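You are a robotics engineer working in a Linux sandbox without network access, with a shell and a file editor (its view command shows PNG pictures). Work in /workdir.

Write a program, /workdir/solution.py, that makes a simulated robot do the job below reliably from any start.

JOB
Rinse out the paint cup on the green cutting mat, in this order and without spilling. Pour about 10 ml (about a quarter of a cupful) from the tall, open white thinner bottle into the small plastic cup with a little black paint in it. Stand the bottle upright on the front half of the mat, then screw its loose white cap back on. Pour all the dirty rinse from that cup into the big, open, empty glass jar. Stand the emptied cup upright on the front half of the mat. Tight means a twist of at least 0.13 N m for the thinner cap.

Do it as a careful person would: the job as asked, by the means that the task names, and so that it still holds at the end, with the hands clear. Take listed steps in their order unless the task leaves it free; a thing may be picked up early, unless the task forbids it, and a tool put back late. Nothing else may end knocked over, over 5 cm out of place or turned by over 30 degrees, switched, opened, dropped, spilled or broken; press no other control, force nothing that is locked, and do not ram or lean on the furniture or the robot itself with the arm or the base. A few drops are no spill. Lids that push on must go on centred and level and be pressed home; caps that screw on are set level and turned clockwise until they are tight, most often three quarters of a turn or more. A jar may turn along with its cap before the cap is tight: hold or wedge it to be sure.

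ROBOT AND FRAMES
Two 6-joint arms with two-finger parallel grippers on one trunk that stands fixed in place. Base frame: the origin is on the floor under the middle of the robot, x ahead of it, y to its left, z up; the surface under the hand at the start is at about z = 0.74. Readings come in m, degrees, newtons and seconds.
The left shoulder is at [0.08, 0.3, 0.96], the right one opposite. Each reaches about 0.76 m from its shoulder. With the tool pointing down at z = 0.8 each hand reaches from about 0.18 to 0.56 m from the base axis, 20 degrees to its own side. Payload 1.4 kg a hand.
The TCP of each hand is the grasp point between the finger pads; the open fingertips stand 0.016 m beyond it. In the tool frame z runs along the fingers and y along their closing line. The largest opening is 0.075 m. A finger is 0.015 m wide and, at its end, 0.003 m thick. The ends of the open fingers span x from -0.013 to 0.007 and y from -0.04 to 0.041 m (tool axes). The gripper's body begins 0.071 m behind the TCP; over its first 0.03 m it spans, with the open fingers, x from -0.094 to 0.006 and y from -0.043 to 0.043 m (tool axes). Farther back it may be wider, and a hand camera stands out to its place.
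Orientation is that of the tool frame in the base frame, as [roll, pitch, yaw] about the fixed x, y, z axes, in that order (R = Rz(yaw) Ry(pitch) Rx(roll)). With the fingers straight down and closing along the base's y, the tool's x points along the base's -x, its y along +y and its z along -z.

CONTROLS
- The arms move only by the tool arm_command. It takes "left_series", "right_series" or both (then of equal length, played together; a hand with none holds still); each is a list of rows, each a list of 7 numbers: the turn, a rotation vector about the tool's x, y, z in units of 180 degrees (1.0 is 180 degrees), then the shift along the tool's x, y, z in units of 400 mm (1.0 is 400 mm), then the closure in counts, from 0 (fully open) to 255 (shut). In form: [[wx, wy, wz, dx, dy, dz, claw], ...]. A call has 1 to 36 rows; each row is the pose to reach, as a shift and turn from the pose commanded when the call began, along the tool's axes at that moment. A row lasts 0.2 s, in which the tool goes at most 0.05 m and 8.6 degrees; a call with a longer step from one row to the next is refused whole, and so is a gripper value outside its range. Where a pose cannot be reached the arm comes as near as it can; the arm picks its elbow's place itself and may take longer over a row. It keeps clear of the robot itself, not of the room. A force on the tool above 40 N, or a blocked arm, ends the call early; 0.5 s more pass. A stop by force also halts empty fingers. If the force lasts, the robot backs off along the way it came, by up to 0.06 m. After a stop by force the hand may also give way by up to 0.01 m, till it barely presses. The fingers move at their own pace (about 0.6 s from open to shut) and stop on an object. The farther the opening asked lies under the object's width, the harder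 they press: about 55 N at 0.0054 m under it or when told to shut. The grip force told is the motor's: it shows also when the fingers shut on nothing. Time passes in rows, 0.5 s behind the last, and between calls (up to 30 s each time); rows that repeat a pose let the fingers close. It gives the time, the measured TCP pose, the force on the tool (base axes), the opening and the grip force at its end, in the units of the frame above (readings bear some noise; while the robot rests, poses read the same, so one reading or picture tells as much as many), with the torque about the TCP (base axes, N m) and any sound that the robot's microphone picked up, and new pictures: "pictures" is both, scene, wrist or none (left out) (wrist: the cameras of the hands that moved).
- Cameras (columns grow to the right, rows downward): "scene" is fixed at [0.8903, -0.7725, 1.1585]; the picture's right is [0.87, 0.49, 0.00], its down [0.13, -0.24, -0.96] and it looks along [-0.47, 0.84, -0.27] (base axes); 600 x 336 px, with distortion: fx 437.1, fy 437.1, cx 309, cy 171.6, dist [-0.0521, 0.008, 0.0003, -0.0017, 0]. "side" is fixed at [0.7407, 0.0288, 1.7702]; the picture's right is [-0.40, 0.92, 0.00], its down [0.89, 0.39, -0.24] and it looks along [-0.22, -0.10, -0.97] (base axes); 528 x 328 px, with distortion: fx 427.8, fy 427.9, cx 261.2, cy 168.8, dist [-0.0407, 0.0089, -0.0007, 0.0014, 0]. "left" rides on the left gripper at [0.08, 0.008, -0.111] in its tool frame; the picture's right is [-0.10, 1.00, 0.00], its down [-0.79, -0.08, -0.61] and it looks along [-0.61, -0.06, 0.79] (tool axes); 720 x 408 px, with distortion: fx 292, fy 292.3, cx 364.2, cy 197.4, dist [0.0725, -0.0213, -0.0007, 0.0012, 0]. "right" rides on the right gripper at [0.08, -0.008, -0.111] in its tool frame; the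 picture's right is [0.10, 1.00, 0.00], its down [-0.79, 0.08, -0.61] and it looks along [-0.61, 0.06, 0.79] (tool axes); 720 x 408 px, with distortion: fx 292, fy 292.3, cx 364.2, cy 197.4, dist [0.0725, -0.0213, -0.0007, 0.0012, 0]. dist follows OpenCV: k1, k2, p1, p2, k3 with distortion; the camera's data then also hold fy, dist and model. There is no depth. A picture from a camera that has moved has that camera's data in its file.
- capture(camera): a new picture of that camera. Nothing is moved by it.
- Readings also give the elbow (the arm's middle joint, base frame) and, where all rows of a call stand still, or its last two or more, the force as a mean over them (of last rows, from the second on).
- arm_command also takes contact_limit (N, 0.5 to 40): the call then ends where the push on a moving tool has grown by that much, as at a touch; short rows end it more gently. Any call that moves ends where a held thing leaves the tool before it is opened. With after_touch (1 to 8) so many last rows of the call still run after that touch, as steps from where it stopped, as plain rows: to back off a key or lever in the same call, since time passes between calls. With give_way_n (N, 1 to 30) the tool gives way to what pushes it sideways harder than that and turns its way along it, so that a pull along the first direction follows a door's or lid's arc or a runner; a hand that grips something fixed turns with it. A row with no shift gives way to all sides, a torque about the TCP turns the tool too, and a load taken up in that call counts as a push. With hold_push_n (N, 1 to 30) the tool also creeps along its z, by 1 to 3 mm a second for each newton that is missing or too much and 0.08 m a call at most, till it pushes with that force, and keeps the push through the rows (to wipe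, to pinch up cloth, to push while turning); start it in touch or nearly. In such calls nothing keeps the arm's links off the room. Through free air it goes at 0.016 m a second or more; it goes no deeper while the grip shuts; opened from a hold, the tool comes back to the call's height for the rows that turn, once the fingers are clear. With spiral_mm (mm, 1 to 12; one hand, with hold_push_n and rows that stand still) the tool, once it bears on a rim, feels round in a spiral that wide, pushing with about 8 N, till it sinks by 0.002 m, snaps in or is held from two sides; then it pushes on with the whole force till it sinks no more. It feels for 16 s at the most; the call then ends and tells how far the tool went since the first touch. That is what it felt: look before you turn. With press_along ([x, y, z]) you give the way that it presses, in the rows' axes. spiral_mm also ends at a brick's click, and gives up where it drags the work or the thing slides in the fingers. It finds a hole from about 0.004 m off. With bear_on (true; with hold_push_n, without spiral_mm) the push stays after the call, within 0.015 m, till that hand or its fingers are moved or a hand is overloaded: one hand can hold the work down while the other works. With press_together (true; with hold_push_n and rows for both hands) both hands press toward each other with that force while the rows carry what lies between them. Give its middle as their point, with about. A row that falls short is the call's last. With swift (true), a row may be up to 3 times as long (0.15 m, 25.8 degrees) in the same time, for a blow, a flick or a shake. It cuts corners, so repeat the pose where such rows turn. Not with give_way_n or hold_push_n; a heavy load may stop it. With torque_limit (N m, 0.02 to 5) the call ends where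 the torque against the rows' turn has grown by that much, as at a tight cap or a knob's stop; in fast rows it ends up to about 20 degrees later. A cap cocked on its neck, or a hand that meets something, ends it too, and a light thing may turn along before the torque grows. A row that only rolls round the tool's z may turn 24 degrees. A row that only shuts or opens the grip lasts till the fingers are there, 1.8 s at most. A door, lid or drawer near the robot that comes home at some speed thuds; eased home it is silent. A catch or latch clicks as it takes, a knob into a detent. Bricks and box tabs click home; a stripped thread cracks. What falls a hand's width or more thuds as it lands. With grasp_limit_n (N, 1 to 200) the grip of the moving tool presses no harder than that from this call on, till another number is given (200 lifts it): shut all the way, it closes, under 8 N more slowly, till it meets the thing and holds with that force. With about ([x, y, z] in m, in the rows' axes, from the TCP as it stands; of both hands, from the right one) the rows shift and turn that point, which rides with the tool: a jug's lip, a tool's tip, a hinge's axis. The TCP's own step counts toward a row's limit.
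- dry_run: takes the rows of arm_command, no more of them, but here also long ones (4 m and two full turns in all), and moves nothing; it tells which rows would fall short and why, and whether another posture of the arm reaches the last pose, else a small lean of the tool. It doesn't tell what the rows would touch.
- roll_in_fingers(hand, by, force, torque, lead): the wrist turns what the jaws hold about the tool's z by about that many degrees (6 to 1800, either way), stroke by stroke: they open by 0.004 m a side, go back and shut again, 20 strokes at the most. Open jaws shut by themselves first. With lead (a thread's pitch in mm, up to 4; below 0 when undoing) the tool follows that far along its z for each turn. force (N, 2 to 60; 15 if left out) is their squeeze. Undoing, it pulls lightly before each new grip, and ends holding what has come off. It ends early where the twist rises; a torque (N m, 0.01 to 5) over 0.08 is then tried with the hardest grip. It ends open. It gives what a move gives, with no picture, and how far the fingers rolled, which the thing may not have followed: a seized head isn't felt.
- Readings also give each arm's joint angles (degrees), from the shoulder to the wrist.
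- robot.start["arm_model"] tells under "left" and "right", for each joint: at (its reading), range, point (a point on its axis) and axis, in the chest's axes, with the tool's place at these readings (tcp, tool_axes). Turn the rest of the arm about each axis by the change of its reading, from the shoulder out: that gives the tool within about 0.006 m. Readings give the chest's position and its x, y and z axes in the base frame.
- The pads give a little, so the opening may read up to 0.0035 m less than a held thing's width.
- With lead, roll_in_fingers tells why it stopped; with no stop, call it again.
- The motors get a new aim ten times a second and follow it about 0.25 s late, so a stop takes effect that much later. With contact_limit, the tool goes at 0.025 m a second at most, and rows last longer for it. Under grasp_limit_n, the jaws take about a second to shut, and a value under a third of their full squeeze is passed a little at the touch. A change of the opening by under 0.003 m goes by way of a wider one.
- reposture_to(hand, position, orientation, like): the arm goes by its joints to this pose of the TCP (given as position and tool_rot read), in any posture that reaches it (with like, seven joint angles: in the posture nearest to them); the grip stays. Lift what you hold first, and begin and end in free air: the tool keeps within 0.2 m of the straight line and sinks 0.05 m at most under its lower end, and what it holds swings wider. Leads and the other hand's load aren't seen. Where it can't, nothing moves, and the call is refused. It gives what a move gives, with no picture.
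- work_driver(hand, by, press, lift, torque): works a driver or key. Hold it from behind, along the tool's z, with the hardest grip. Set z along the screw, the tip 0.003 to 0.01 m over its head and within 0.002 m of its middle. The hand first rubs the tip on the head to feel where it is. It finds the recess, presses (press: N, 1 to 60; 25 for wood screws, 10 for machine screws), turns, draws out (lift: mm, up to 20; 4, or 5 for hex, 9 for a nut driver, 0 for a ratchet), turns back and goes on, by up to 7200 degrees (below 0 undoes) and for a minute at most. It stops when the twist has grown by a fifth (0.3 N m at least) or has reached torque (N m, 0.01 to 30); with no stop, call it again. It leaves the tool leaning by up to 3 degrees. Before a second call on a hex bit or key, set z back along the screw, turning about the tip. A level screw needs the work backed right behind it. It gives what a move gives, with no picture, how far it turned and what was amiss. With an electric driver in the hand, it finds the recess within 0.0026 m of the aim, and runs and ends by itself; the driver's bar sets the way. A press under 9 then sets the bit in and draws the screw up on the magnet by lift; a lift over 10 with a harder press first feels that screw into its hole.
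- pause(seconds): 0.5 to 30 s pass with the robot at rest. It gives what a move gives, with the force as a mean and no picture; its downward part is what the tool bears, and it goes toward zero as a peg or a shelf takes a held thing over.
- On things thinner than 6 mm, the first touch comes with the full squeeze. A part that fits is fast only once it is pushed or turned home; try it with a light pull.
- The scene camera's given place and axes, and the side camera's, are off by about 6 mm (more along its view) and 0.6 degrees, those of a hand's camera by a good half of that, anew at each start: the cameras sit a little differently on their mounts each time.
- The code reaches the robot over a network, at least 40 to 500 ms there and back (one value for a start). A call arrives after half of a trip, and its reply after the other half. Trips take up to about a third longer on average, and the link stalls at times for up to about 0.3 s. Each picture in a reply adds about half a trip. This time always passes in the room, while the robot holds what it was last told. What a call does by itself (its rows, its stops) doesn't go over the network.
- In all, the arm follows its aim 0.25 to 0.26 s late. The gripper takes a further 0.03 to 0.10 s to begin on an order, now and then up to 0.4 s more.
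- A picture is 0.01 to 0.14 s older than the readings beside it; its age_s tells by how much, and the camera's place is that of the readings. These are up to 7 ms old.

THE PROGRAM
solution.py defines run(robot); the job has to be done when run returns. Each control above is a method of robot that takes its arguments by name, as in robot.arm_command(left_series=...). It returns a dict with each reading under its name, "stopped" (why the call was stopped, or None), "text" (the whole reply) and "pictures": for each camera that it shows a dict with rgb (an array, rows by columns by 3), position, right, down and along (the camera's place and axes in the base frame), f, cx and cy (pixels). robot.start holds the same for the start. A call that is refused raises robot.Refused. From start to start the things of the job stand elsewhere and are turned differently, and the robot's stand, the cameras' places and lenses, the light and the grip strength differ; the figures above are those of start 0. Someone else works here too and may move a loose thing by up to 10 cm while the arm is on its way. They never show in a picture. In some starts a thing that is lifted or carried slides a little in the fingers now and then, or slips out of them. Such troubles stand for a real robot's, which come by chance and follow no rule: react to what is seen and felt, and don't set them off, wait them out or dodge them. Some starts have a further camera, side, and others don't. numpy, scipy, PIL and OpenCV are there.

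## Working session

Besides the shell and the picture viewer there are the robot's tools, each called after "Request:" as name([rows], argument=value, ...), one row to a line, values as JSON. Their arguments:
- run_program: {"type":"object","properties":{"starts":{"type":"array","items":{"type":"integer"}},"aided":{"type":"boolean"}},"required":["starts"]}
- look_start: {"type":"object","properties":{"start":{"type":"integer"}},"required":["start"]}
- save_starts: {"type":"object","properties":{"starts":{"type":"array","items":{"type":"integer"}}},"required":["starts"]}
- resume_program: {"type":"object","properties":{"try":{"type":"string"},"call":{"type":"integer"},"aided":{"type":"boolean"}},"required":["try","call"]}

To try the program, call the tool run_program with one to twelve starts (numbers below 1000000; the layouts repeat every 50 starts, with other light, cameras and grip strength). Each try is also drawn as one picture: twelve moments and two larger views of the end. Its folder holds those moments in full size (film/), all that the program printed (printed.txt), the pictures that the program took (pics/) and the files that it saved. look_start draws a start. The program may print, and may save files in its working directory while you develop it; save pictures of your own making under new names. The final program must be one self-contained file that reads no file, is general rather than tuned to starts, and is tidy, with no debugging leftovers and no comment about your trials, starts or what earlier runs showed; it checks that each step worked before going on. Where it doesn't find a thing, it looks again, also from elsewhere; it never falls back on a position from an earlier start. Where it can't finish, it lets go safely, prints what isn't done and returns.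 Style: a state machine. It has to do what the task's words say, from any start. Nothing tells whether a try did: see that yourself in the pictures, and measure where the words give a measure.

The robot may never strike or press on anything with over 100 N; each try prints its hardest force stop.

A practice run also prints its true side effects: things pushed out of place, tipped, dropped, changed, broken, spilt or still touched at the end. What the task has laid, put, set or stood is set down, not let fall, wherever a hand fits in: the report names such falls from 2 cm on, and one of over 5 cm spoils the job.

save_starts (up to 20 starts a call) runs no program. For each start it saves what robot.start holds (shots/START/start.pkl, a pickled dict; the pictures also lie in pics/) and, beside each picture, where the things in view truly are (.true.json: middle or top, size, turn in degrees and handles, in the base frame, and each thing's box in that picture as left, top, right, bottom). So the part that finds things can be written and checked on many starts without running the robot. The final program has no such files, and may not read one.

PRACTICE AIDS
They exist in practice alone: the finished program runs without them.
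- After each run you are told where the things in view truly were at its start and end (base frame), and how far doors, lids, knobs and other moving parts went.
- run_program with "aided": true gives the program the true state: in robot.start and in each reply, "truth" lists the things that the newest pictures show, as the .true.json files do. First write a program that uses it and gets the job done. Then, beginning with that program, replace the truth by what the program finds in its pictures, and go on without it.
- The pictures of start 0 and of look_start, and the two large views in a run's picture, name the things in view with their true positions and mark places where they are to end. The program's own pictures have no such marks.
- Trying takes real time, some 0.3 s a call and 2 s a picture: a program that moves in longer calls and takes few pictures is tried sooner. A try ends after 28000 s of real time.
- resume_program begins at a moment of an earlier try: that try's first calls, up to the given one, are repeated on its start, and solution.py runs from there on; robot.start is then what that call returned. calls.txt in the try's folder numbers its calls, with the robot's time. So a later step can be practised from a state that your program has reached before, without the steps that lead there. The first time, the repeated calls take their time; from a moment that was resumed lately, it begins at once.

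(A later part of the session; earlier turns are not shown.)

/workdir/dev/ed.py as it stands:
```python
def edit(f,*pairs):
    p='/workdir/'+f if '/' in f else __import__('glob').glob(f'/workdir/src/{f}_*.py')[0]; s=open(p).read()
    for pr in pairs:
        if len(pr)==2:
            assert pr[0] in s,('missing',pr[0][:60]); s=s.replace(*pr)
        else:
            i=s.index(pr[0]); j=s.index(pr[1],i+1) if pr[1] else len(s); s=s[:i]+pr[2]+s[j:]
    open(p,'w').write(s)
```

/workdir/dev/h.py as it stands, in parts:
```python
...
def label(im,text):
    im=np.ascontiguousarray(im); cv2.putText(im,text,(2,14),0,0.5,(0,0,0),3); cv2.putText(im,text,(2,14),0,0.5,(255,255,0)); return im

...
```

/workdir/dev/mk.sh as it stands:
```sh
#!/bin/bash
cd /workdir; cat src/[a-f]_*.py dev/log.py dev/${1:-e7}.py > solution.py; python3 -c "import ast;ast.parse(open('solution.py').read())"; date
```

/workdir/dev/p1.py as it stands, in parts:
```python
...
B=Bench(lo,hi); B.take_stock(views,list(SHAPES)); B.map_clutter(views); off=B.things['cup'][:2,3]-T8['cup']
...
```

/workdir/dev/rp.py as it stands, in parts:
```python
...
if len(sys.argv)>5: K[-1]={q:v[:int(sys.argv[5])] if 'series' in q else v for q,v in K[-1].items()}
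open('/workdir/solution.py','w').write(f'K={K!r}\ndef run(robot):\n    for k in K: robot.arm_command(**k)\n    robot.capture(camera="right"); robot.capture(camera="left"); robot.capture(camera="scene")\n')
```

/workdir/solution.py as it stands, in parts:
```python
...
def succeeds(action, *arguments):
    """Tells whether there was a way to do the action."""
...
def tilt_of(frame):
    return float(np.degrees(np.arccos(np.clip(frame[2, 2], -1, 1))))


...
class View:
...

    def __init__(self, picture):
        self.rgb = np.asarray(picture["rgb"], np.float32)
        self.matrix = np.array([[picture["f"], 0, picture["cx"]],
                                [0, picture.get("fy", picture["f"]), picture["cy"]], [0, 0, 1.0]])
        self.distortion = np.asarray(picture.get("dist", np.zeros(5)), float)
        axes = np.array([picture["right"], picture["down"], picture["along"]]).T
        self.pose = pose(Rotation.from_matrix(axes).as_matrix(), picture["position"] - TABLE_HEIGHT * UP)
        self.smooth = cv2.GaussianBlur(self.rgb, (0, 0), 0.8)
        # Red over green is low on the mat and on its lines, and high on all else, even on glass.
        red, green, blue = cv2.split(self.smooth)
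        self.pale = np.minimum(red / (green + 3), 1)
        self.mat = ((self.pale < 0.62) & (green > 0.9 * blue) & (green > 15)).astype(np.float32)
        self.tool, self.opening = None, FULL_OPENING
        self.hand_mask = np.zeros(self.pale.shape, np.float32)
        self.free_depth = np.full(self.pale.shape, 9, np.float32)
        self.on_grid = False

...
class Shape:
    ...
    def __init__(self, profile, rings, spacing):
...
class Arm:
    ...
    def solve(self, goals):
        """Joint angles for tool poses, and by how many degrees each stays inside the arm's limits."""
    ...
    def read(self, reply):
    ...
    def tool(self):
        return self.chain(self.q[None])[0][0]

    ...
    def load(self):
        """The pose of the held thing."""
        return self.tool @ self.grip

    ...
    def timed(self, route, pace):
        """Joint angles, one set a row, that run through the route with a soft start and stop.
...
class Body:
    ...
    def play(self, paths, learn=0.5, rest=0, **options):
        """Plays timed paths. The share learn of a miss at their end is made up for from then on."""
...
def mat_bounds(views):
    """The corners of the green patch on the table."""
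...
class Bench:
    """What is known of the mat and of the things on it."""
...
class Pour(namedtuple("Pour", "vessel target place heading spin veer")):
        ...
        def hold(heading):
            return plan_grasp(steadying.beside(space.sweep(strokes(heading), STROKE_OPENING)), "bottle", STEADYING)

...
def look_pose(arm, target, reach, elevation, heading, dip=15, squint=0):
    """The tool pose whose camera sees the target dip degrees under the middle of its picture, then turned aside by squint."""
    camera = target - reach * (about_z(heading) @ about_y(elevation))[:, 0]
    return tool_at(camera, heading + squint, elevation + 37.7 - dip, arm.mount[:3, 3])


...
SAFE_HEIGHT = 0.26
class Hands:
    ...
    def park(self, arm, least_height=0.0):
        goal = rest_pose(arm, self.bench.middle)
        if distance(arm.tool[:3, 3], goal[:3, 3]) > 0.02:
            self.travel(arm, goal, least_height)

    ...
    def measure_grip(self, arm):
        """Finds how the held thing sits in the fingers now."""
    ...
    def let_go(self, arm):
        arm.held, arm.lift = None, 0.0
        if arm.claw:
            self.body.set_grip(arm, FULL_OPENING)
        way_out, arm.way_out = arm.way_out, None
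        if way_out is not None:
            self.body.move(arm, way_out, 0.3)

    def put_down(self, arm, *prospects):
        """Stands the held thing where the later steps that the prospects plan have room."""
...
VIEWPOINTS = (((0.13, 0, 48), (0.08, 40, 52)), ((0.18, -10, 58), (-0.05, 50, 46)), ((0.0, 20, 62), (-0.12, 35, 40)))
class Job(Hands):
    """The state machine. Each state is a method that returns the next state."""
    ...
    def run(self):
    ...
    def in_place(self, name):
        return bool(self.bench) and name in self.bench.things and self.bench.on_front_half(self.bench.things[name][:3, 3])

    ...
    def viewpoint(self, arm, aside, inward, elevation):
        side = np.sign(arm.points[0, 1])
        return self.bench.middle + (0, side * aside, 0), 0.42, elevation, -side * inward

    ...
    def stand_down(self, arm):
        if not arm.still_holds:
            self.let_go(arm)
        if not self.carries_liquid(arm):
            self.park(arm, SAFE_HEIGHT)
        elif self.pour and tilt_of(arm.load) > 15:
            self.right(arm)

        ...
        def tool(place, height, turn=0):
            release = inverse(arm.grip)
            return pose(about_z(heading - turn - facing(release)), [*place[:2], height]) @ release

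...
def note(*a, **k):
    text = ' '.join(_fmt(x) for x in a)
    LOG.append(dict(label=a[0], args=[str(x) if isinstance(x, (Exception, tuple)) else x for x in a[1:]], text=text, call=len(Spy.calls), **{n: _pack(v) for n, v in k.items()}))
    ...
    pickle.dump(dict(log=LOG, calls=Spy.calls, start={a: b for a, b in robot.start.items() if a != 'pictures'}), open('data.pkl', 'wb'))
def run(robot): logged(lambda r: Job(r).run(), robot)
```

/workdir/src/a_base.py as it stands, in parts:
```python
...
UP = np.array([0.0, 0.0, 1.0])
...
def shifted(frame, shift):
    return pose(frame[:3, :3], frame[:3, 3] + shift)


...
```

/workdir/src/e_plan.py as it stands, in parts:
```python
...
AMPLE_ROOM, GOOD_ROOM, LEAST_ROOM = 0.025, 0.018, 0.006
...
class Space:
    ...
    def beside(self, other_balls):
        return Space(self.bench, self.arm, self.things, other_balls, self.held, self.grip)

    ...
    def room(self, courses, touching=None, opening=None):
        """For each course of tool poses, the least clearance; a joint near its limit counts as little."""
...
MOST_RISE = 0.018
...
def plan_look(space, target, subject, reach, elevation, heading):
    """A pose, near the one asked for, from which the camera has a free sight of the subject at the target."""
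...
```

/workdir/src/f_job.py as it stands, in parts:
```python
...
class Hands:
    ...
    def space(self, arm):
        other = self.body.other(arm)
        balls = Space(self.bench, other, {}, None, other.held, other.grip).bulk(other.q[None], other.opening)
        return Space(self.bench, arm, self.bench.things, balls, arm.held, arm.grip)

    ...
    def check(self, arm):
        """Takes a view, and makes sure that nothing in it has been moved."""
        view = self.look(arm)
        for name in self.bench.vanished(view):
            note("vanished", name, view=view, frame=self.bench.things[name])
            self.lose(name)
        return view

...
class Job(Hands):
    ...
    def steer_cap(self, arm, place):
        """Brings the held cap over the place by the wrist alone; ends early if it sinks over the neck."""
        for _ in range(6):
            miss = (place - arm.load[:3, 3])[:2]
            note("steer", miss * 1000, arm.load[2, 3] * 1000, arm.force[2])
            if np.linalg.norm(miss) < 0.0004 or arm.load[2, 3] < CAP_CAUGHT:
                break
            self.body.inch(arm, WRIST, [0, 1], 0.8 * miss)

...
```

```bash
cd /workdir/dev && cat > x.py <<'EOF'
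from ed import edit
edit('f',('''                view = self.measure_grip(arm)
                note("seat", (arm.load[:3, 3] - neck) * 1000, tilt_of(arm.load), arm.force, view=view, frame=arm.load)
''','''                self.measure_grip(arm)
                note("seat", (arm.load[:3, 3] - neck) * 1000, tilt_of(arm.load), arm.force)
'''))
EOF
python3 x.py; cat > final.py <<'EOF'
import ast, glob, re, collections
s=''.join(open(f).read() for f in sorted(glob.glob('/workdir/src/[a-f]_*.py')))
drop=set()
for n in ast.walk(ast.parse(s)):
    if isinstance(n,ast.Expr) and isinstance(n.value,ast.Call) and getattr(n.value.func,'id',None)=='note': drop|=set(range(n.lineno,n.end_lineno+1))
s='\n'.join(l for i,l in enumerate(s.split('\n'),1) if i not in drop).rstrip()+'\n\n\ndef run(robot):\n    Job(robot).run()\n'
s=re.sub(r'\n{4,}','\n\n\n',s)
t=ast.parse(s); open('/workdir/solution.py','w').write(s)
uses=collections.Counter()
for n in ast.walk(t):
    if isinstance(n,ast.Name) and isinstance(n.ctx,ast.Load): uses[n.id]+=1
    if isinstance(n,ast.Attribute) and isinstance(n.ctx,ast.Load): uses[n.attr]+=1
for n in ast.walk(t):
    if isinstance(n,(ast.FunctionDef,ast.ClassDef)) and not uses[n.name] and n.name!='__init__': print('unused def',n.name)
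    if isinstance(n,ast.Attribute) and isinstance(n.ctx,ast.Store) and not uses[n.attr]: print('unused attr',n.attr)
    if isinstance(n,ast.Name) and isinstance(n.ctx,ast.Store) and not uses[n.id] and n.id!='_': print('unused name',n.id)
    if isinstance(n,ast.alias) and not uses[n.asname or n.name]: print('unused import',n.name)
    if isinstance(n,ast.FunctionDef):
        L={x.id for x in ast.walk(n) if isinstance(x,ast.Name) and isinstance(x.ctx,ast.Load)}
        S={x.id for x in ast.walk(n) if isinstance(x,ast.Name) and isinstance(x.ctx,ast.Store)}|{a.arg for a in n.args.args}
        if S-L-{'_','self'}: print('unused local',n.name,S-L-{'_','self'})
print(len(s.split('\n')),'lines; long:',[(i,len(l)) for i,l in enumerate(s.split('\n'),1) if len(l)>125])
EOF
python3 final.py; cd ..; sed -n 60,215p solution.py
```

```text
unused local mat_bounds {'count'}
unused attr torque
2140 lines; long: [(1191, 126), (1470, 126), (1492, 127), (1765, 129), (1883, 127)]

def pose(axes, place):
    result = np.eye(4)
    result[:3, :3], result[:3, 3] = axes, place
    return result


def standing(xy, z=0.0):
    return pose(np.eye(3), [xy[0], xy[1], z])


def inverse(frame):
    return pose(frame[:3, :3].T, -frame[:3, :3].T @ frame[:3, 3])


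def transform(frame, points):
    return np.asarray(points) @ frame[:3, :3].T + frame[:3, 3]


def shifted(frame, shift):
    return pose(frame[:3, :3], frame[:3, 3] + shift)


def turned(frame, turn, pivot):
    return pose(turn @ frame[:3, :3], pivot + turn @ (frame[:3, 3] - pivot))


def nudged(frame, twist):
    """The frame shifted by twist[:3] and turned about its own origin by twist[3:]."""
    return pose(rotation(twist[3:]) @ frame[:3, :3], frame[:3, 3] + twist[:3])


def twist_between(start, end):
    turn = cv2.Rodrigues(end[:3, :3] @ start[:3, :3].T)[0].ravel()
    return np.concatenate([end[:3, 3] - start[:3, 3], turn])


def unit(vectors):
    return vectors / (np.linalg.norm(vectors, axis=-1, keepdims=True) + 1e-12)


def distance(a, b):
    return float(np.linalg.norm(np.subtract(a, b)))


def direction(heading):
    return about_z(heading)[:, 0]


def wrapped(angle):
    return (angle + 180) % 360 - 180


def heading_of(vector):
    return float(np.degrees(np.arctan2(vector[1], vector[0])))


def tilt_of(frame):
    return float(np.degrees(np.arccos(np.clip(frame[2, 2], -1, 1))))


def facing(tool):
    """The heading of a hand that is held with its camera underneath or behind."""
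    return heading_of(tool[:3, 2] - tool[:3, 0])


def tool_axes(heading, pitch):
    """Fingers along the heading, pitch below level, closing level, camera underneath."""
    return about_z(heading) @ about_y(90 + pitch)


def tool_at(place, heading, pitch, point=(0, 0, 0)):
    """The tool pose that has the given point of the tool frame at the place."""
    axes = tool_axes(heading, pitch)
    return pose(axes, place - axes @ point)


# --------------------------------------------------------------------------- pictures

FULL_OPENING = 0.075
# Sections through a finger, in the tool frame: z, x of the back edge, thickness.
FINGER_SECTIONS = np.array([(0.016, -0.009, 0.003), (-0.014, -0.033, 0.007), (-0.034, -0.052, 0.015),
                            (-0.045, -0.070, 0.020), (-0.053, -0.094, 0.023), (-0.070, -0.094, 0.025)])
FINGER_FRONT = 0.007
PALM_Z = -0.060


class View:
    """One picture with the camera's model and pose."""

    def __init__(self, picture):
        self.rgb = np.asarray(picture["rgb"], np.float32)
        self.matrix = np.array([[picture["f"], 0, picture["cx"]],
                                [0, picture.get("fy", picture["f"]), picture["cy"]], [0, 0, 1.0]])
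        self.distortion = np.asarray(picture.get("dist", np.zeros(5)), float)
        axes = np.array([picture["right"], picture["down"], picture["along"]]).T
        self.pose = pose(Rotation.from_matrix(axes).as_matrix(), picture["position"] - TABLE_HEIGHT * UP)
        self.smooth = cv2.GaussianBlur(self.rgb, (0, 0), 0.8)
        # Red over green is low on the mat and on its lines, and high on all else, even on glass.
        red, green, blue = cv2.split(self.smooth)
        self.pale = np.minimum(red / (green + 3), 1)
        self.mat = ((self.pale < 0.62) & (green > 0.9 * blue) & (green > 15)).astype(np.float32)
        self.tool, self.opening = None, FULL_OPENING
        self.hand_mask = np.zeros(self.pale.shape, np.float32)
        self.free_depth = np.full(self.pale.shape, 9, np.float32)
        self.on_grid = False

    def project(self, points):
        local = (np.asarray(points) - self.pose[:3, 3]) @ self.pose[:3, :3]
        depth = np.maximum(local[..., 2], 1e-3)
        x, y = local[..., 0] / depth, local[..., 1] / depth
        k1, k2, p1, p2, k3 = self.distortion
        xc, yc = np.clip(x, -1.4, 1.4), np.clip(y, -1.0, 1.0)
        r2 = xc * xc + yc * yc
        gain = 1 + r2 * (k1 + r2 * (k2 + r2 * k3))
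        u = x * gain + 2 * p1 * xc * yc + p2 * (r2 + 2 * xc * xc)
        v = y * gain + 2 * p2 * xc * yc + p1 * (r2 + 2 * yc * yc)
        return np.stack([u, v], -1) * self.matrix.diagonal()[:2] + self.matrix[:2, 2]

    def rays(self, pixels):
        """Lines of sight in the camera's own axes."""
        flat = cv2.undistortPointsIter(np.asarray(pixels, float).reshape(-1, 1, 2), self.matrix,
                                       self.distortion, None, None, (3, 20, 1e-6)).reshape(-1, 2)
        return np.column_stack([flat, np.ones(len(flat))])

    @staticmethod
    def sample(image, pixels, outside=None):
        lead = pixels.shape[:-1]
        flat = np.clip(pixels.reshape(-1, 2), -1e4, 1e4).astype(np.float32)
        padded = np.zeros((len(flat) // 1024 + 1, 1024, 2), np.float32)
        padded.reshape(-1, 2)[:len(flat)] = flat
        border = cv2.BORDER_REPLICATE if outside is None else cv2.BORDER_CONSTANT
        values = cv2.remap(image, padded, None, cv2.INTER_LINEAR, borderMode=border, borderValue=outside or 0)
        return values.reshape((-1,) + image.shape[2:])[:len(flat)].reshape(lead + image.shape[2:])

    def silhouette(self, clouds):
        """The part of the picture that the hulls of these clouds of points cover, with a margin."""
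        mask = np.zeros(self.pale.shape, np.uint8)
        for cloud in clouds:
            pixels = np.clip(self.project(cloud), -5000, 5000)
            cv2.fillConvexPoly(mask, cv2.convexHull(pixels.round().astype(np.int32)), 1)
        return cv2.dilate(mask, np.ones((7, 7), np.uint8)).astype(np.float32)

    def attach(self, tool, opening):
        """Marks where the camera's own fingers (1) and palm (2) cover the picture."""
        self.tool, self.opening = tool, opening
        fingers = [[(x, side * (opening / 2 + y), z) for z, back, thick in pair
                    for x in (FINGER_FRONT, back) for y in (0, thick)]
                   for side in (-1, 1) for pair in zip(FINGER_SECTIONS, FINGER_SECTIONS[1:])]
        palm = [list(itertools.product((FINGER_FRONT, -0.094), (-0.05, 0.05), (PALM_Z, -0.11)))]
        self.hand_mask = np.maximum(self.silhouette(transform(tool, fingers)),
                                    2 * self.silhouette(transform(tool, palm)))

    def obstruct(self, centres, radii):
        """Marks that nothing behind these balls can be seen."""
        depths = (centres - self.pose[:3, 3]) @ self.pose[:3, 2]
```

```bash
cd /workdir && sed -n '/^class Shape/,$p' src/b_vision.py
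```

```text
class Shape:
    """A solid of revolution about z.

    profile holds (radius, z) from foot to top. Each ring is (radius, z, first, last, kind): an
    edge that shows from first to last degrees on either side of the direction to the camera.
    """

    def __init__(self, profile, rings, spacing):
        self.profile = np.array(profile) / 1000
        self.radius, self.height = self.profile.max(0)
        sides = []
        for a, b in zip(self.profile, self.profile[1:]):
            count = int(distance(a, b) / spacing + 0.5)
            sides += [(*(a + (b - a) * (k + 0.5) / count), *unit(b - a)) for k in range(count)]
        self.sides = np.array(sides)
        arcs = []
        for radius, z, first, last, kind in rings:
            count = max(2, int(np.radians(last - first) * radius / 1000 / spacing))
            angles = np.radians(first + (last - first) * (np.arange(count) + 0.5) / count)
            arcs += [(radius / 1000, z / 1000, sign * angle, kind) for angle in angles for sign in (-1, 1)]
        self.arcs = np.array(arcs)
        self.kinds = np.concatenate([np.full(2 * len(sides), BORDER), self.arcs[:, 3].astype(int)])
        levels = np.linspace(0, self.height, int(self.height / 0.013) + 2)
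        self.surface = np.vstack([self.radius_at(z) * RING + z * UP for z in levels])

    def radius_at(self, z):
        return np.interp(z, self.profile[:, 1], self.profile[:, 0])

    def edges(self, eye):
        """Points on the edges seen from eye (any leading axes), and the edges' directions there."""
        facing = np.arctan2(eye[..., 1:2], eye[..., 0:1])
        r, z, dr, dz = np.tile(self.sides, (2, 1)).T
        hand = np.repeat([-1, 1], len(self.sides))
        cosine = (r - dr / dz * (z - eye[..., 2:3])) / (np.hypot(eye[..., 0:1], eye[..., 1:2]) + 1e-6)
        angle = facing + hand * np.arccos(np.clip(cosine, -1, 1))
        angle = np.concatenate([angle, facing + self.arcs[:, 2]], -1)
        r, z = np.concatenate([r, self.arcs[:, 0]]), np.concatenate([z, self.arcs[:, 1]])
        dr, dz = (np.pad(hand * part, (0, len(self.arcs))) for part in (dr, dz))
        around = np.arange(len(r)) >= len(hand)
        c, s, one = np.cos(angle), np.sin(angle), np.ones_like(angle)
        return (np.stack([r * c, r * s, z * one], -1),
                np.stack([dr * c - around * s, dr * s + around * c, dz * one], -1))

    def gap(self, points):
        """Roughly how far points, given in the shape's own frame, lie outside it."""
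        radial, z = np.hypot(points[..., 0], points[..., 1]), points[..., 2]
        beside, beyond = radial - self.radius_at(z), np.maximum(z - self.height, -z)
        return np.where((beside > 0) & (beyond > 0), np.hypot(beside, beyond), np.maximum(beside, beyond))


BOTTLE_BODY = [(30.3, 5), (30.3, 137), (29, 143), (26.2, 149), (21.5, 154), (14.3, 159), (12.9, 164)]
FOOT_AND_LABEL = [(29.3, 2, 0, 70, BORDER), (30, 82.3, 0, 65, CREASE), (30, 137, 0, 65, CREASE)]
BOTTLE = Shape(BOTTLE_BODY + [(12.5, 178)], FOOT_AND_LABEL + [(12.3, 178.3, 0, 180, CREASE)], 0.003)
CAPPED_BOTTLE = Shape(BOTTLE_BODY + [(14, 164.8), (15.2, 165.6), (15.2, 182)],
                      FOOT_AND_LABEL + [(15, 182, 0, 180, CREASE)], 0.003)
NECK = Shape([(12.6, 163), (12.4, 177)],
             [(14.2, 159.5, 0, 70, CREASE), (12.3, 177.7, 95, 180, BORDER), (10.6, 178, 0, 120, CREASE)], 0.0015)
CAP = Shape([(15.2, 0), (15.2, 16)], [(15.1, 0, 0, 80, BORDER), (15, 16, 0, 80, CREASE), (15, 16.2, 95, 180, BORDER)],
            0.0015)
CUP = Shape([(15.9, 0), (22.2, 38)], [(15.6, 0, 0, 70, BORDER), (22.5, 37.9, 0, 180, LINE)], 0.002)
JAR_PROFILE, JAR_FOOT = [(34.2, 4), (34.2, 70), (32.3, 76), (29.5, 83), (28.3, 92)], (33.8, 2.7, 0, 70, BORDER)
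JAR = Shape(JAR_PROFILE, [JAR_FOOT, (27.5, 92, 0, 180, LINE)], 0.004)
JAR_FROM_THE_SIDE = Shape(JAR_PROFILE, [JAR_FOOT], 0.004)


def edge_pixels(view, points, tangents):
    """Where edges lie in the picture, and their normals, which point outward on a border."""
    pixels = view.project(points)
    along = unit(view.project(points + 1e-4 * tangents) - pixels)
    return pixels, along[..., ::-1] * (-1, 1)


def edge_candidates(view, pixels, normals, kinds, reach):
    """The strongest edges across each model edge: their offsets in pixels and strengths (0 to 1)."""
    steps = np.arange(-reach - 2, reach + 2.01, 0.5)
    across = pixels[:, None] + steps[:, None] * normals[:, None]
    along = (normals[:, ::-1] * (1, -1))[:, None]
    colour = np.mean([view.sample(view.smooth, across + k * along) for k in (-1, 0, 1)], 0)
    colour = ndimage.gaussian_filter1d(colour, 1.0, axis=1)
    change = colour[:, 2:] - colour[:, :-2]
    level = ndimage.uniform_filter1d(colour, 13, axis=1)[:, 1:-1] + 12
    response = np.linalg.norm(change / level, axis=-1)
    red = np.pad(colour[..., 0], ((0, 0), (2, 2)), "edge")
    ridge = np.maximum(2 * red[:, 3:-3] - red[:, 6:] - red[:, :-6], 0) / level[..., 0]
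    response = np.where((kinds == LINE)[:, None], ridge, response)
    before, peak, after = response[:, :-2], response[:, 1:-1], response[:, 2:]
    offsets = steps[2:-2] + 0.25 * (after - before) / np.maximum(2 * peak - before - after, 1e-6)
    strengths = np.where((peak >= before) & (peak > after), peak ** 2 / (peak ** 2 + 0.1 ** 2), 0)
    order = np.argsort(-strengths, 1)[:, :6]
    return np.take_along_axis(offsets, order, 1).clip(-99, 99), np.take_along_axis(strengths, order, 1)


def match_edges(slope, offsets, strengths, x, widths):
    """Moves x (in units of its prior spread) so that the model's edges meet the candidates."""
    start = x
    for width in widths:
        misses = offsets - (slope @ x)[:, None]
        votes = strengths * np.exp(-0.5 * (misses / width) ** 2)
        shares = votes / (votes.sum(1, keepdims=True) + 0.15)
        weighted = 0.3 * slope.T / width ** 2
        x = np.linalg.solve(weighted * shares.sum(1) @ slope + np.eye(len(start)),
                            weighted @ (shares * offsets).sum(1))
    support = (strengths * np.exp(-0.5 * (offsets - (slope @ x)[:, None]) ** 2)).max(1)
    return x, support


def fit_edges(views, model, spread):
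    """Finds the parameters at which model(view, x) -> (points, tangents, kinds) fits the views.

    The parameters are expected near zero, within spread. Gives them and the share of the
    model's visible edges that the pictures bear out.
    """
    spread = np.asarray(spread, float)
    x, support = np.zeros(len(spread)), np.zeros(1)
    for stage in range(3):
        parts = []
        for view in views:
            points, tangents, kinds = model(view, x * spread)
            seen = view.sees(points)
            if seen.sum() < 10:
                continue
            pixels, normals = edge_pixels(view, points[seen], tangents[seen])
            _, motion = jacobian(lambda y: view.project(model(view, y * spread)[0][seen]), x, 1e-2)
            slope = np.einsum("nij,ni->nj", motion, normals)
            reach = 4 if stage else int(np.clip(2.5 * np.median(np.linalg.norm(slope, axis=1)), 4, 30))
            offsets, strengths = edge_candidates(view, pixels, normals, kinds[seen], reach)
            parts.append((slope, offsets + (slope @ x)[:, None], strengths))
        if not parts:
            return np.zeros(len(spread)), 0.0
        slope, offsets, strengths = (np.concatenate(part) for part in zip(*parts))
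        starts = [x]
        if stage == 0:
            guesses = np.random.default_rng(0).normal(size=(800, len(x))) * np.linspace(0.3, 1.3, 800)[:, None]
            misses = (offsets[::2] - (guesses @ slope[::2].T)[..., None]).astype(np.float32)
            merit = (strengths[::2] / (1 + (misses / 2.5) ** 2)).max(2).sum(1)
            starts += list(guesses[np.argsort(-merit)[:8]])
        widths = np.repeat([1.5, 1.0, 0.7] if stage else [3.0, 2.0, 1.2], 3)
        x, support = max((match_edges(slope, offsets, strengths, start, widths) for start in starts),
                         key=lambda result: result[1].sum() - result[0] @ result[0])
    return x * spread, float(support.mean())


def fit_shape(views, shape, frame, shift, lift=0.0, lean=0.0, pivot=0.0):
    """Refines a shape's pose; gives the pose and how well it is borne out (0 to 1).

    It may be off by about shift across its axis and lift along it, and lean by about lean
    degrees about the point of its axis at the height pivot.
    """
    def placed(x):
        return frame @ shifted(turned(np.eye(4), rotation([x[3], x[4], 0]), pivot * UP), x[:3])

    def model(view, x):
        where = placed(x)
        points, tangents = shape.edges(transform(inverse(where), view.pose[:3, 3]))
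        return transform(where, points), tangents @ where[:3, :3].T, shape.kinds

    x, support = fit_edges(views, model, [shift, shift, lift, np.radians(lean), np.radians(lean)])
    return placed(x), support


def agreement(view, shape, frame):
    """How well the picture's edges, however faint, run along those of the shape (up to 1)."""
    points, tangents = shape.edges(transform(inverse(frame), view.pose[:3, 3]))
    points, tangents = transform(frame, points), tangents @ frame[:3, :3].T
    pixels, normals = edge_pixels(view, points, tangents)
    near = pixels + np.arange(-1, 2)[:, None, None] * normals
    across, along = (((view.sample(view.smooth, near + step) - view.sample(view.smooth, near - step)) ** 2).sum((0, 2))
                     for step in (normals, normals[:, ::-1] * (1, -1)))
    seen = view.sees(points)
    return float(((across - along) / (across + along + 36))[seen].sum() / max(seen.sum(), 30))


# Edges of a finger that its camera sees (mm): both ends as (x, distance behind the pad, z), and a count.
FINGER_EDGES = [((-4, -0.2, 15), (-35, 1.3, -16), 16), ((6, 0, 4), (8.5, 1.6, -48.7), 12),
                ((8.5, 1.3, 13.2), (8.3, 6.2, -14), 12), ((8.3, 6.2, -14), (8.4, 22.6, -54), 16),
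                ((5.2, 0.5, 16.3), (5.5, 1.7, 16.6), 3)]
RACK_EDGE = ((7, -30, -63.6), (7, -2, -63.6), 20)
RAIL_EDGE = ((-1, -33, -69.8), (-1, -15, -69.8), 12)


def fit_mount(pictures, mount):
    """The camera's true pose in the tool frame, from where the open fingers show in its pictures."""
    views = [View(picture) for picture in pictures]
    for view in views:
        view.pose = mount
    points, tangents = [], []
    camera_side = np.sign(mount[1, 3])
    for side, own_edge in ((camera_side, RACK_EDGE), (-camera_side, RAIL_EDGE)):
        for first, last, count in FINGER_EDGES + [own_edge]:
            a, b = (np.array([first, last]) / 1000 + (0, FULL_OPENING / 2, 0)) * (1, side, 1)
            points += [a + (b - a) * (k + 0.5) / count for k in range(count)]
            tangents += [unit(b - a)] * count

    def model(_, x):
        return transform(nudged(np.eye(4), x), points), np.array(tangents), np.full(len(points), CREASE)

    x, support = fit_edges(views, model, [0.003] * 3 + [0.004] * 3)
    return inverse(nudged(np.eye(4), x)) @ mount if support > 0.45 else mount
```

```bash
cd /workdir/dev && cp -r ../src src_046 && awk 'length>125 {print FILENAME": "$0}' ../solution.py; cat > x.py <<'EOF'
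from ed import edit
edit('c',('''        self.torque = np.array(reply[self.side + "_ft_torque"])
''',''))
edit('d',("labels, count = ndimage.label(","labels, _ = ndimage.label("),
('''    def __init__(self, low, high):
        self.low, self.high = low, high
''','''    def __init__(self):
        # The mat's corners. Until it has been seen, it is looked for straight ahead.
        self.low, self.high = np.array([0.35, -0.3]), np.array([0.8, 0.3])
'''),
('''    def vanished(self, view):
''','''    def find_mat(self, views):
        self.low, self.high = mat_bounds(views)

    def vanished(self, view):
'''))
edit('f',(", arm.torque[2], self.capping.hold.arm.torque[2])",")"),
("        self.bench = None\n","        self.bench = Bench()\n"),
("        self.bench = Bench(*mat_bounds(views.values()))\n","        succeeds(self.bench.find_mat, views.values())\n"),
("            bench.low, bench.high = mat_bounds(views)\n","            bench.find_mat(views)\n"),
("self.recover if self.bench and self.setbacks < self.MOST_SETBACKS else None","self.recover if self.setbacks <= self.MOST_SETBACKS else None"),
("return bool(self.bench) and name in","return name in"),
("            self.stand_down(arm)\n        return self.survey\n","            self.stand_down(arm)\n        return self.survey if self.setbacks < self.MOST_SETBACKS else None\n"),
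("self.cap_tight = self.emptied = False","self.cap_tight = self.emptied = self.inspected = False"),
("        return None if self.emptied else self.take_cup\n","        self.inspected = self.emptied\n        return None if self.inspected else self.take_cup\n"),
('''        for arm in sorted(self.body.arms, key=lambda arm: (arm.still_holds, -arm.tool[2, 3])) if self.bench else ():
''','''        steps = {"pouring''','''        # Each arm gets a second turn, in case the other was in its way.
        for arm in 2 * sorted(self.body.arms, key=lambda arm: (arm.still_holds, -arm.tool[2, 3])):
            try:
                if arm.still_holds:
                    self.put_down(arm)
                self.let_go(arm)
                self.park(arm, SAFE_HEIGHT)
            except Setback as setback:
                print(f"The {arm.side} hand could not draw back: {setback}")
'''),
('''"standing the cup": self.emptied and self.in_place("cup")}''','''"standing the cup": self.emptied and self.in_place("cup"), "the last check": self.inspected}'''),
('''        replies = [body.play({arm: arm.timed(arm.solve(look_pose(arm, *self.viewpoint(arm, *each)))[0], 1) for arm in body.arms},
                             rest=1, pictures="wrist") for each in VIEWPOINTS[0]]
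        views = []
''','''        replies, views = [], []
        for each in VIEWPOINTS[0]:
            goals = {arm: arm.solve(look_pose(arm, *self.viewpoint(arm, *each)))[0] for arm in body.arms}
            replies.append(body.play({arm: arm.timed(goal, 1) for arm, goal in goals.items()}, rest=1, pictures="wrist"))
'''))
EOF
python3 x.py; python3 final.py;  grep -n "force" ../solution.py | grep -v "grasp\|#\|\"\"\"" ; grep -n "Bench(" *.py
```

```text
../solution.py:         first, last = (shifted(end, max(0, height - end[2, 3]) * UP - back * out) for end, out in zip((start, goal), outward))
../solution.py:     """The tool pose whose camera sees the target dip degrees under the middle of its picture, then turned aside by squint."""
../solution.py:     return plan_look(space.beside((centres, 1.3 * radii)), pour.place + 0.012 * UP, "cup", 0.25, elevation, pour.heading + 180)
../solution.py:         replies = [body.play({arm: arm.timed(arm.solve(look_pose(arm, *self.viewpoint(arm, *each)))[0], 1) for arm in body.arms},
../solution.py:         if not outlook or rises[-1] > 1.3 * MOST_RISE or self.space(arm).beside(None).room([tools], "cup")[0] < LEAST_ROOM / 2:
2146 lines; long: [(1194, 126), (1473, 126), (1495, 127), (1887, 127)]
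660:        self.force = np.array(reply[self.side + "_force"])
857:    def set_grip(self, arm, opening, force=200):
1237:Grasp = namedtuple("Grasp", "point heights pitches approach force lift", defaults=[CARRY_HEIGHT])
1609:        self.close_on(arm, name, force)
1611:    def close_on(self, arm, name, force):
1612:        self.body.set_grip(arm, 0, force)
k7.py:26:    bench=Bench(*mat_bounds(views)); bench.take_stock(views,list(SHAPES)); place=bench.things['bottle']; off=place[:2,3]-tr(s)['bottle']; print(s,off.round(4),[np.degrees(a.terms[BASE][3:5]).round(2) for a in b.arms])
k9.py:17:    B=Bench(*mat_bounds(views)); B.take_stock(views,list(SHAPES)); T=tr(i)
p1.py:10:B=Bench(lo,hi); B.take_stock(views,list(SHAPES)); B.map_clutter(views); off=B.things['cup'][:2,3]-T8['cup']
solution_010.py:1325:        self.bench = Bench(*mat_bounds(views))
x.py:18:("        self.bench = None\n","        self.bench = Bench()\n"),
x.py:19:("        self.bench = Bench(*mat_bounds(views.values()))\n","        succeeds(self.bench.find_mat, views.values())\n"),
```

```bash
cd /workdir/dev && cat > x.py <<'EOF'
from ed import edit
edit('c',('''        self.force = np.array(reply[self.side + "_force"])
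''',''))
edit('e',('''        first, last = (shifted(end, max(0, height - end[2, 3]) * UP - back * out) for end, out in zip((start, goal), outward))
''','''        first, last = (shifted(end, max(0, height - end[2, 3]) * UP - back * out)
                       for end, out in zip((start, goal), outward))
'''),
('''"""The tool pose whose camera sees the target dip degrees under the middle of its picture, then turned aside by squint."""''',
 '''"""The tool pose whose camera sees the target dip degrees under its picture's middle, and squint degrees aside."""'''),
('''    return plan_look(space.beside((centres, 1.3 * radii)), pour.place + 0.012 * UP, "cup", 0.25, elevation, pour.heading + 180)
''','''    return plan_look(space.beside((centres, 1.3 * radii)), pour.place + 0.012 * UP, "cup", 0.25, elevation,
                     pour.heading + 180)
'''))
edit('f',(", arm.force[2])",")"),(", arm.force)",")"),
('''        if not outlook or rises[-1] > 1.3 * MOST_RISE or self.space(arm).beside(None).room([tools], "cup")[0] < LEAST_ROOM / 2:
''','''        room = self.space(arm).beside(None).room([tools], "cup")[0]
        if not outlook or rises[-1] > 1.3 * MOST_RISE or room < LEAST_ROOM / 2:
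'''),
("        for name in self.bench.vanished(view):\n","        for name in set(self.bench.vanished(view)) - self.bench.doubted:\n"))
edit('dev/p1.py',("B=Bench(lo,hi);","B=Bench(); B.low,B.high=lo,hi;"))
EOF
python3 x.py; python3 final.py; grep -n "\.force\|\.torque" ../src/*.py | cut -c1-140; cd ..; dev/mk.sh
```

```text
2148 lines; long: []
../src/f_job.py:123:        self.grasp(reach, name, GRASPS[name].force)
../src/f_job.py:490:        self.grasp(hold, "bottle", STEADYING.force)
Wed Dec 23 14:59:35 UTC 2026
```

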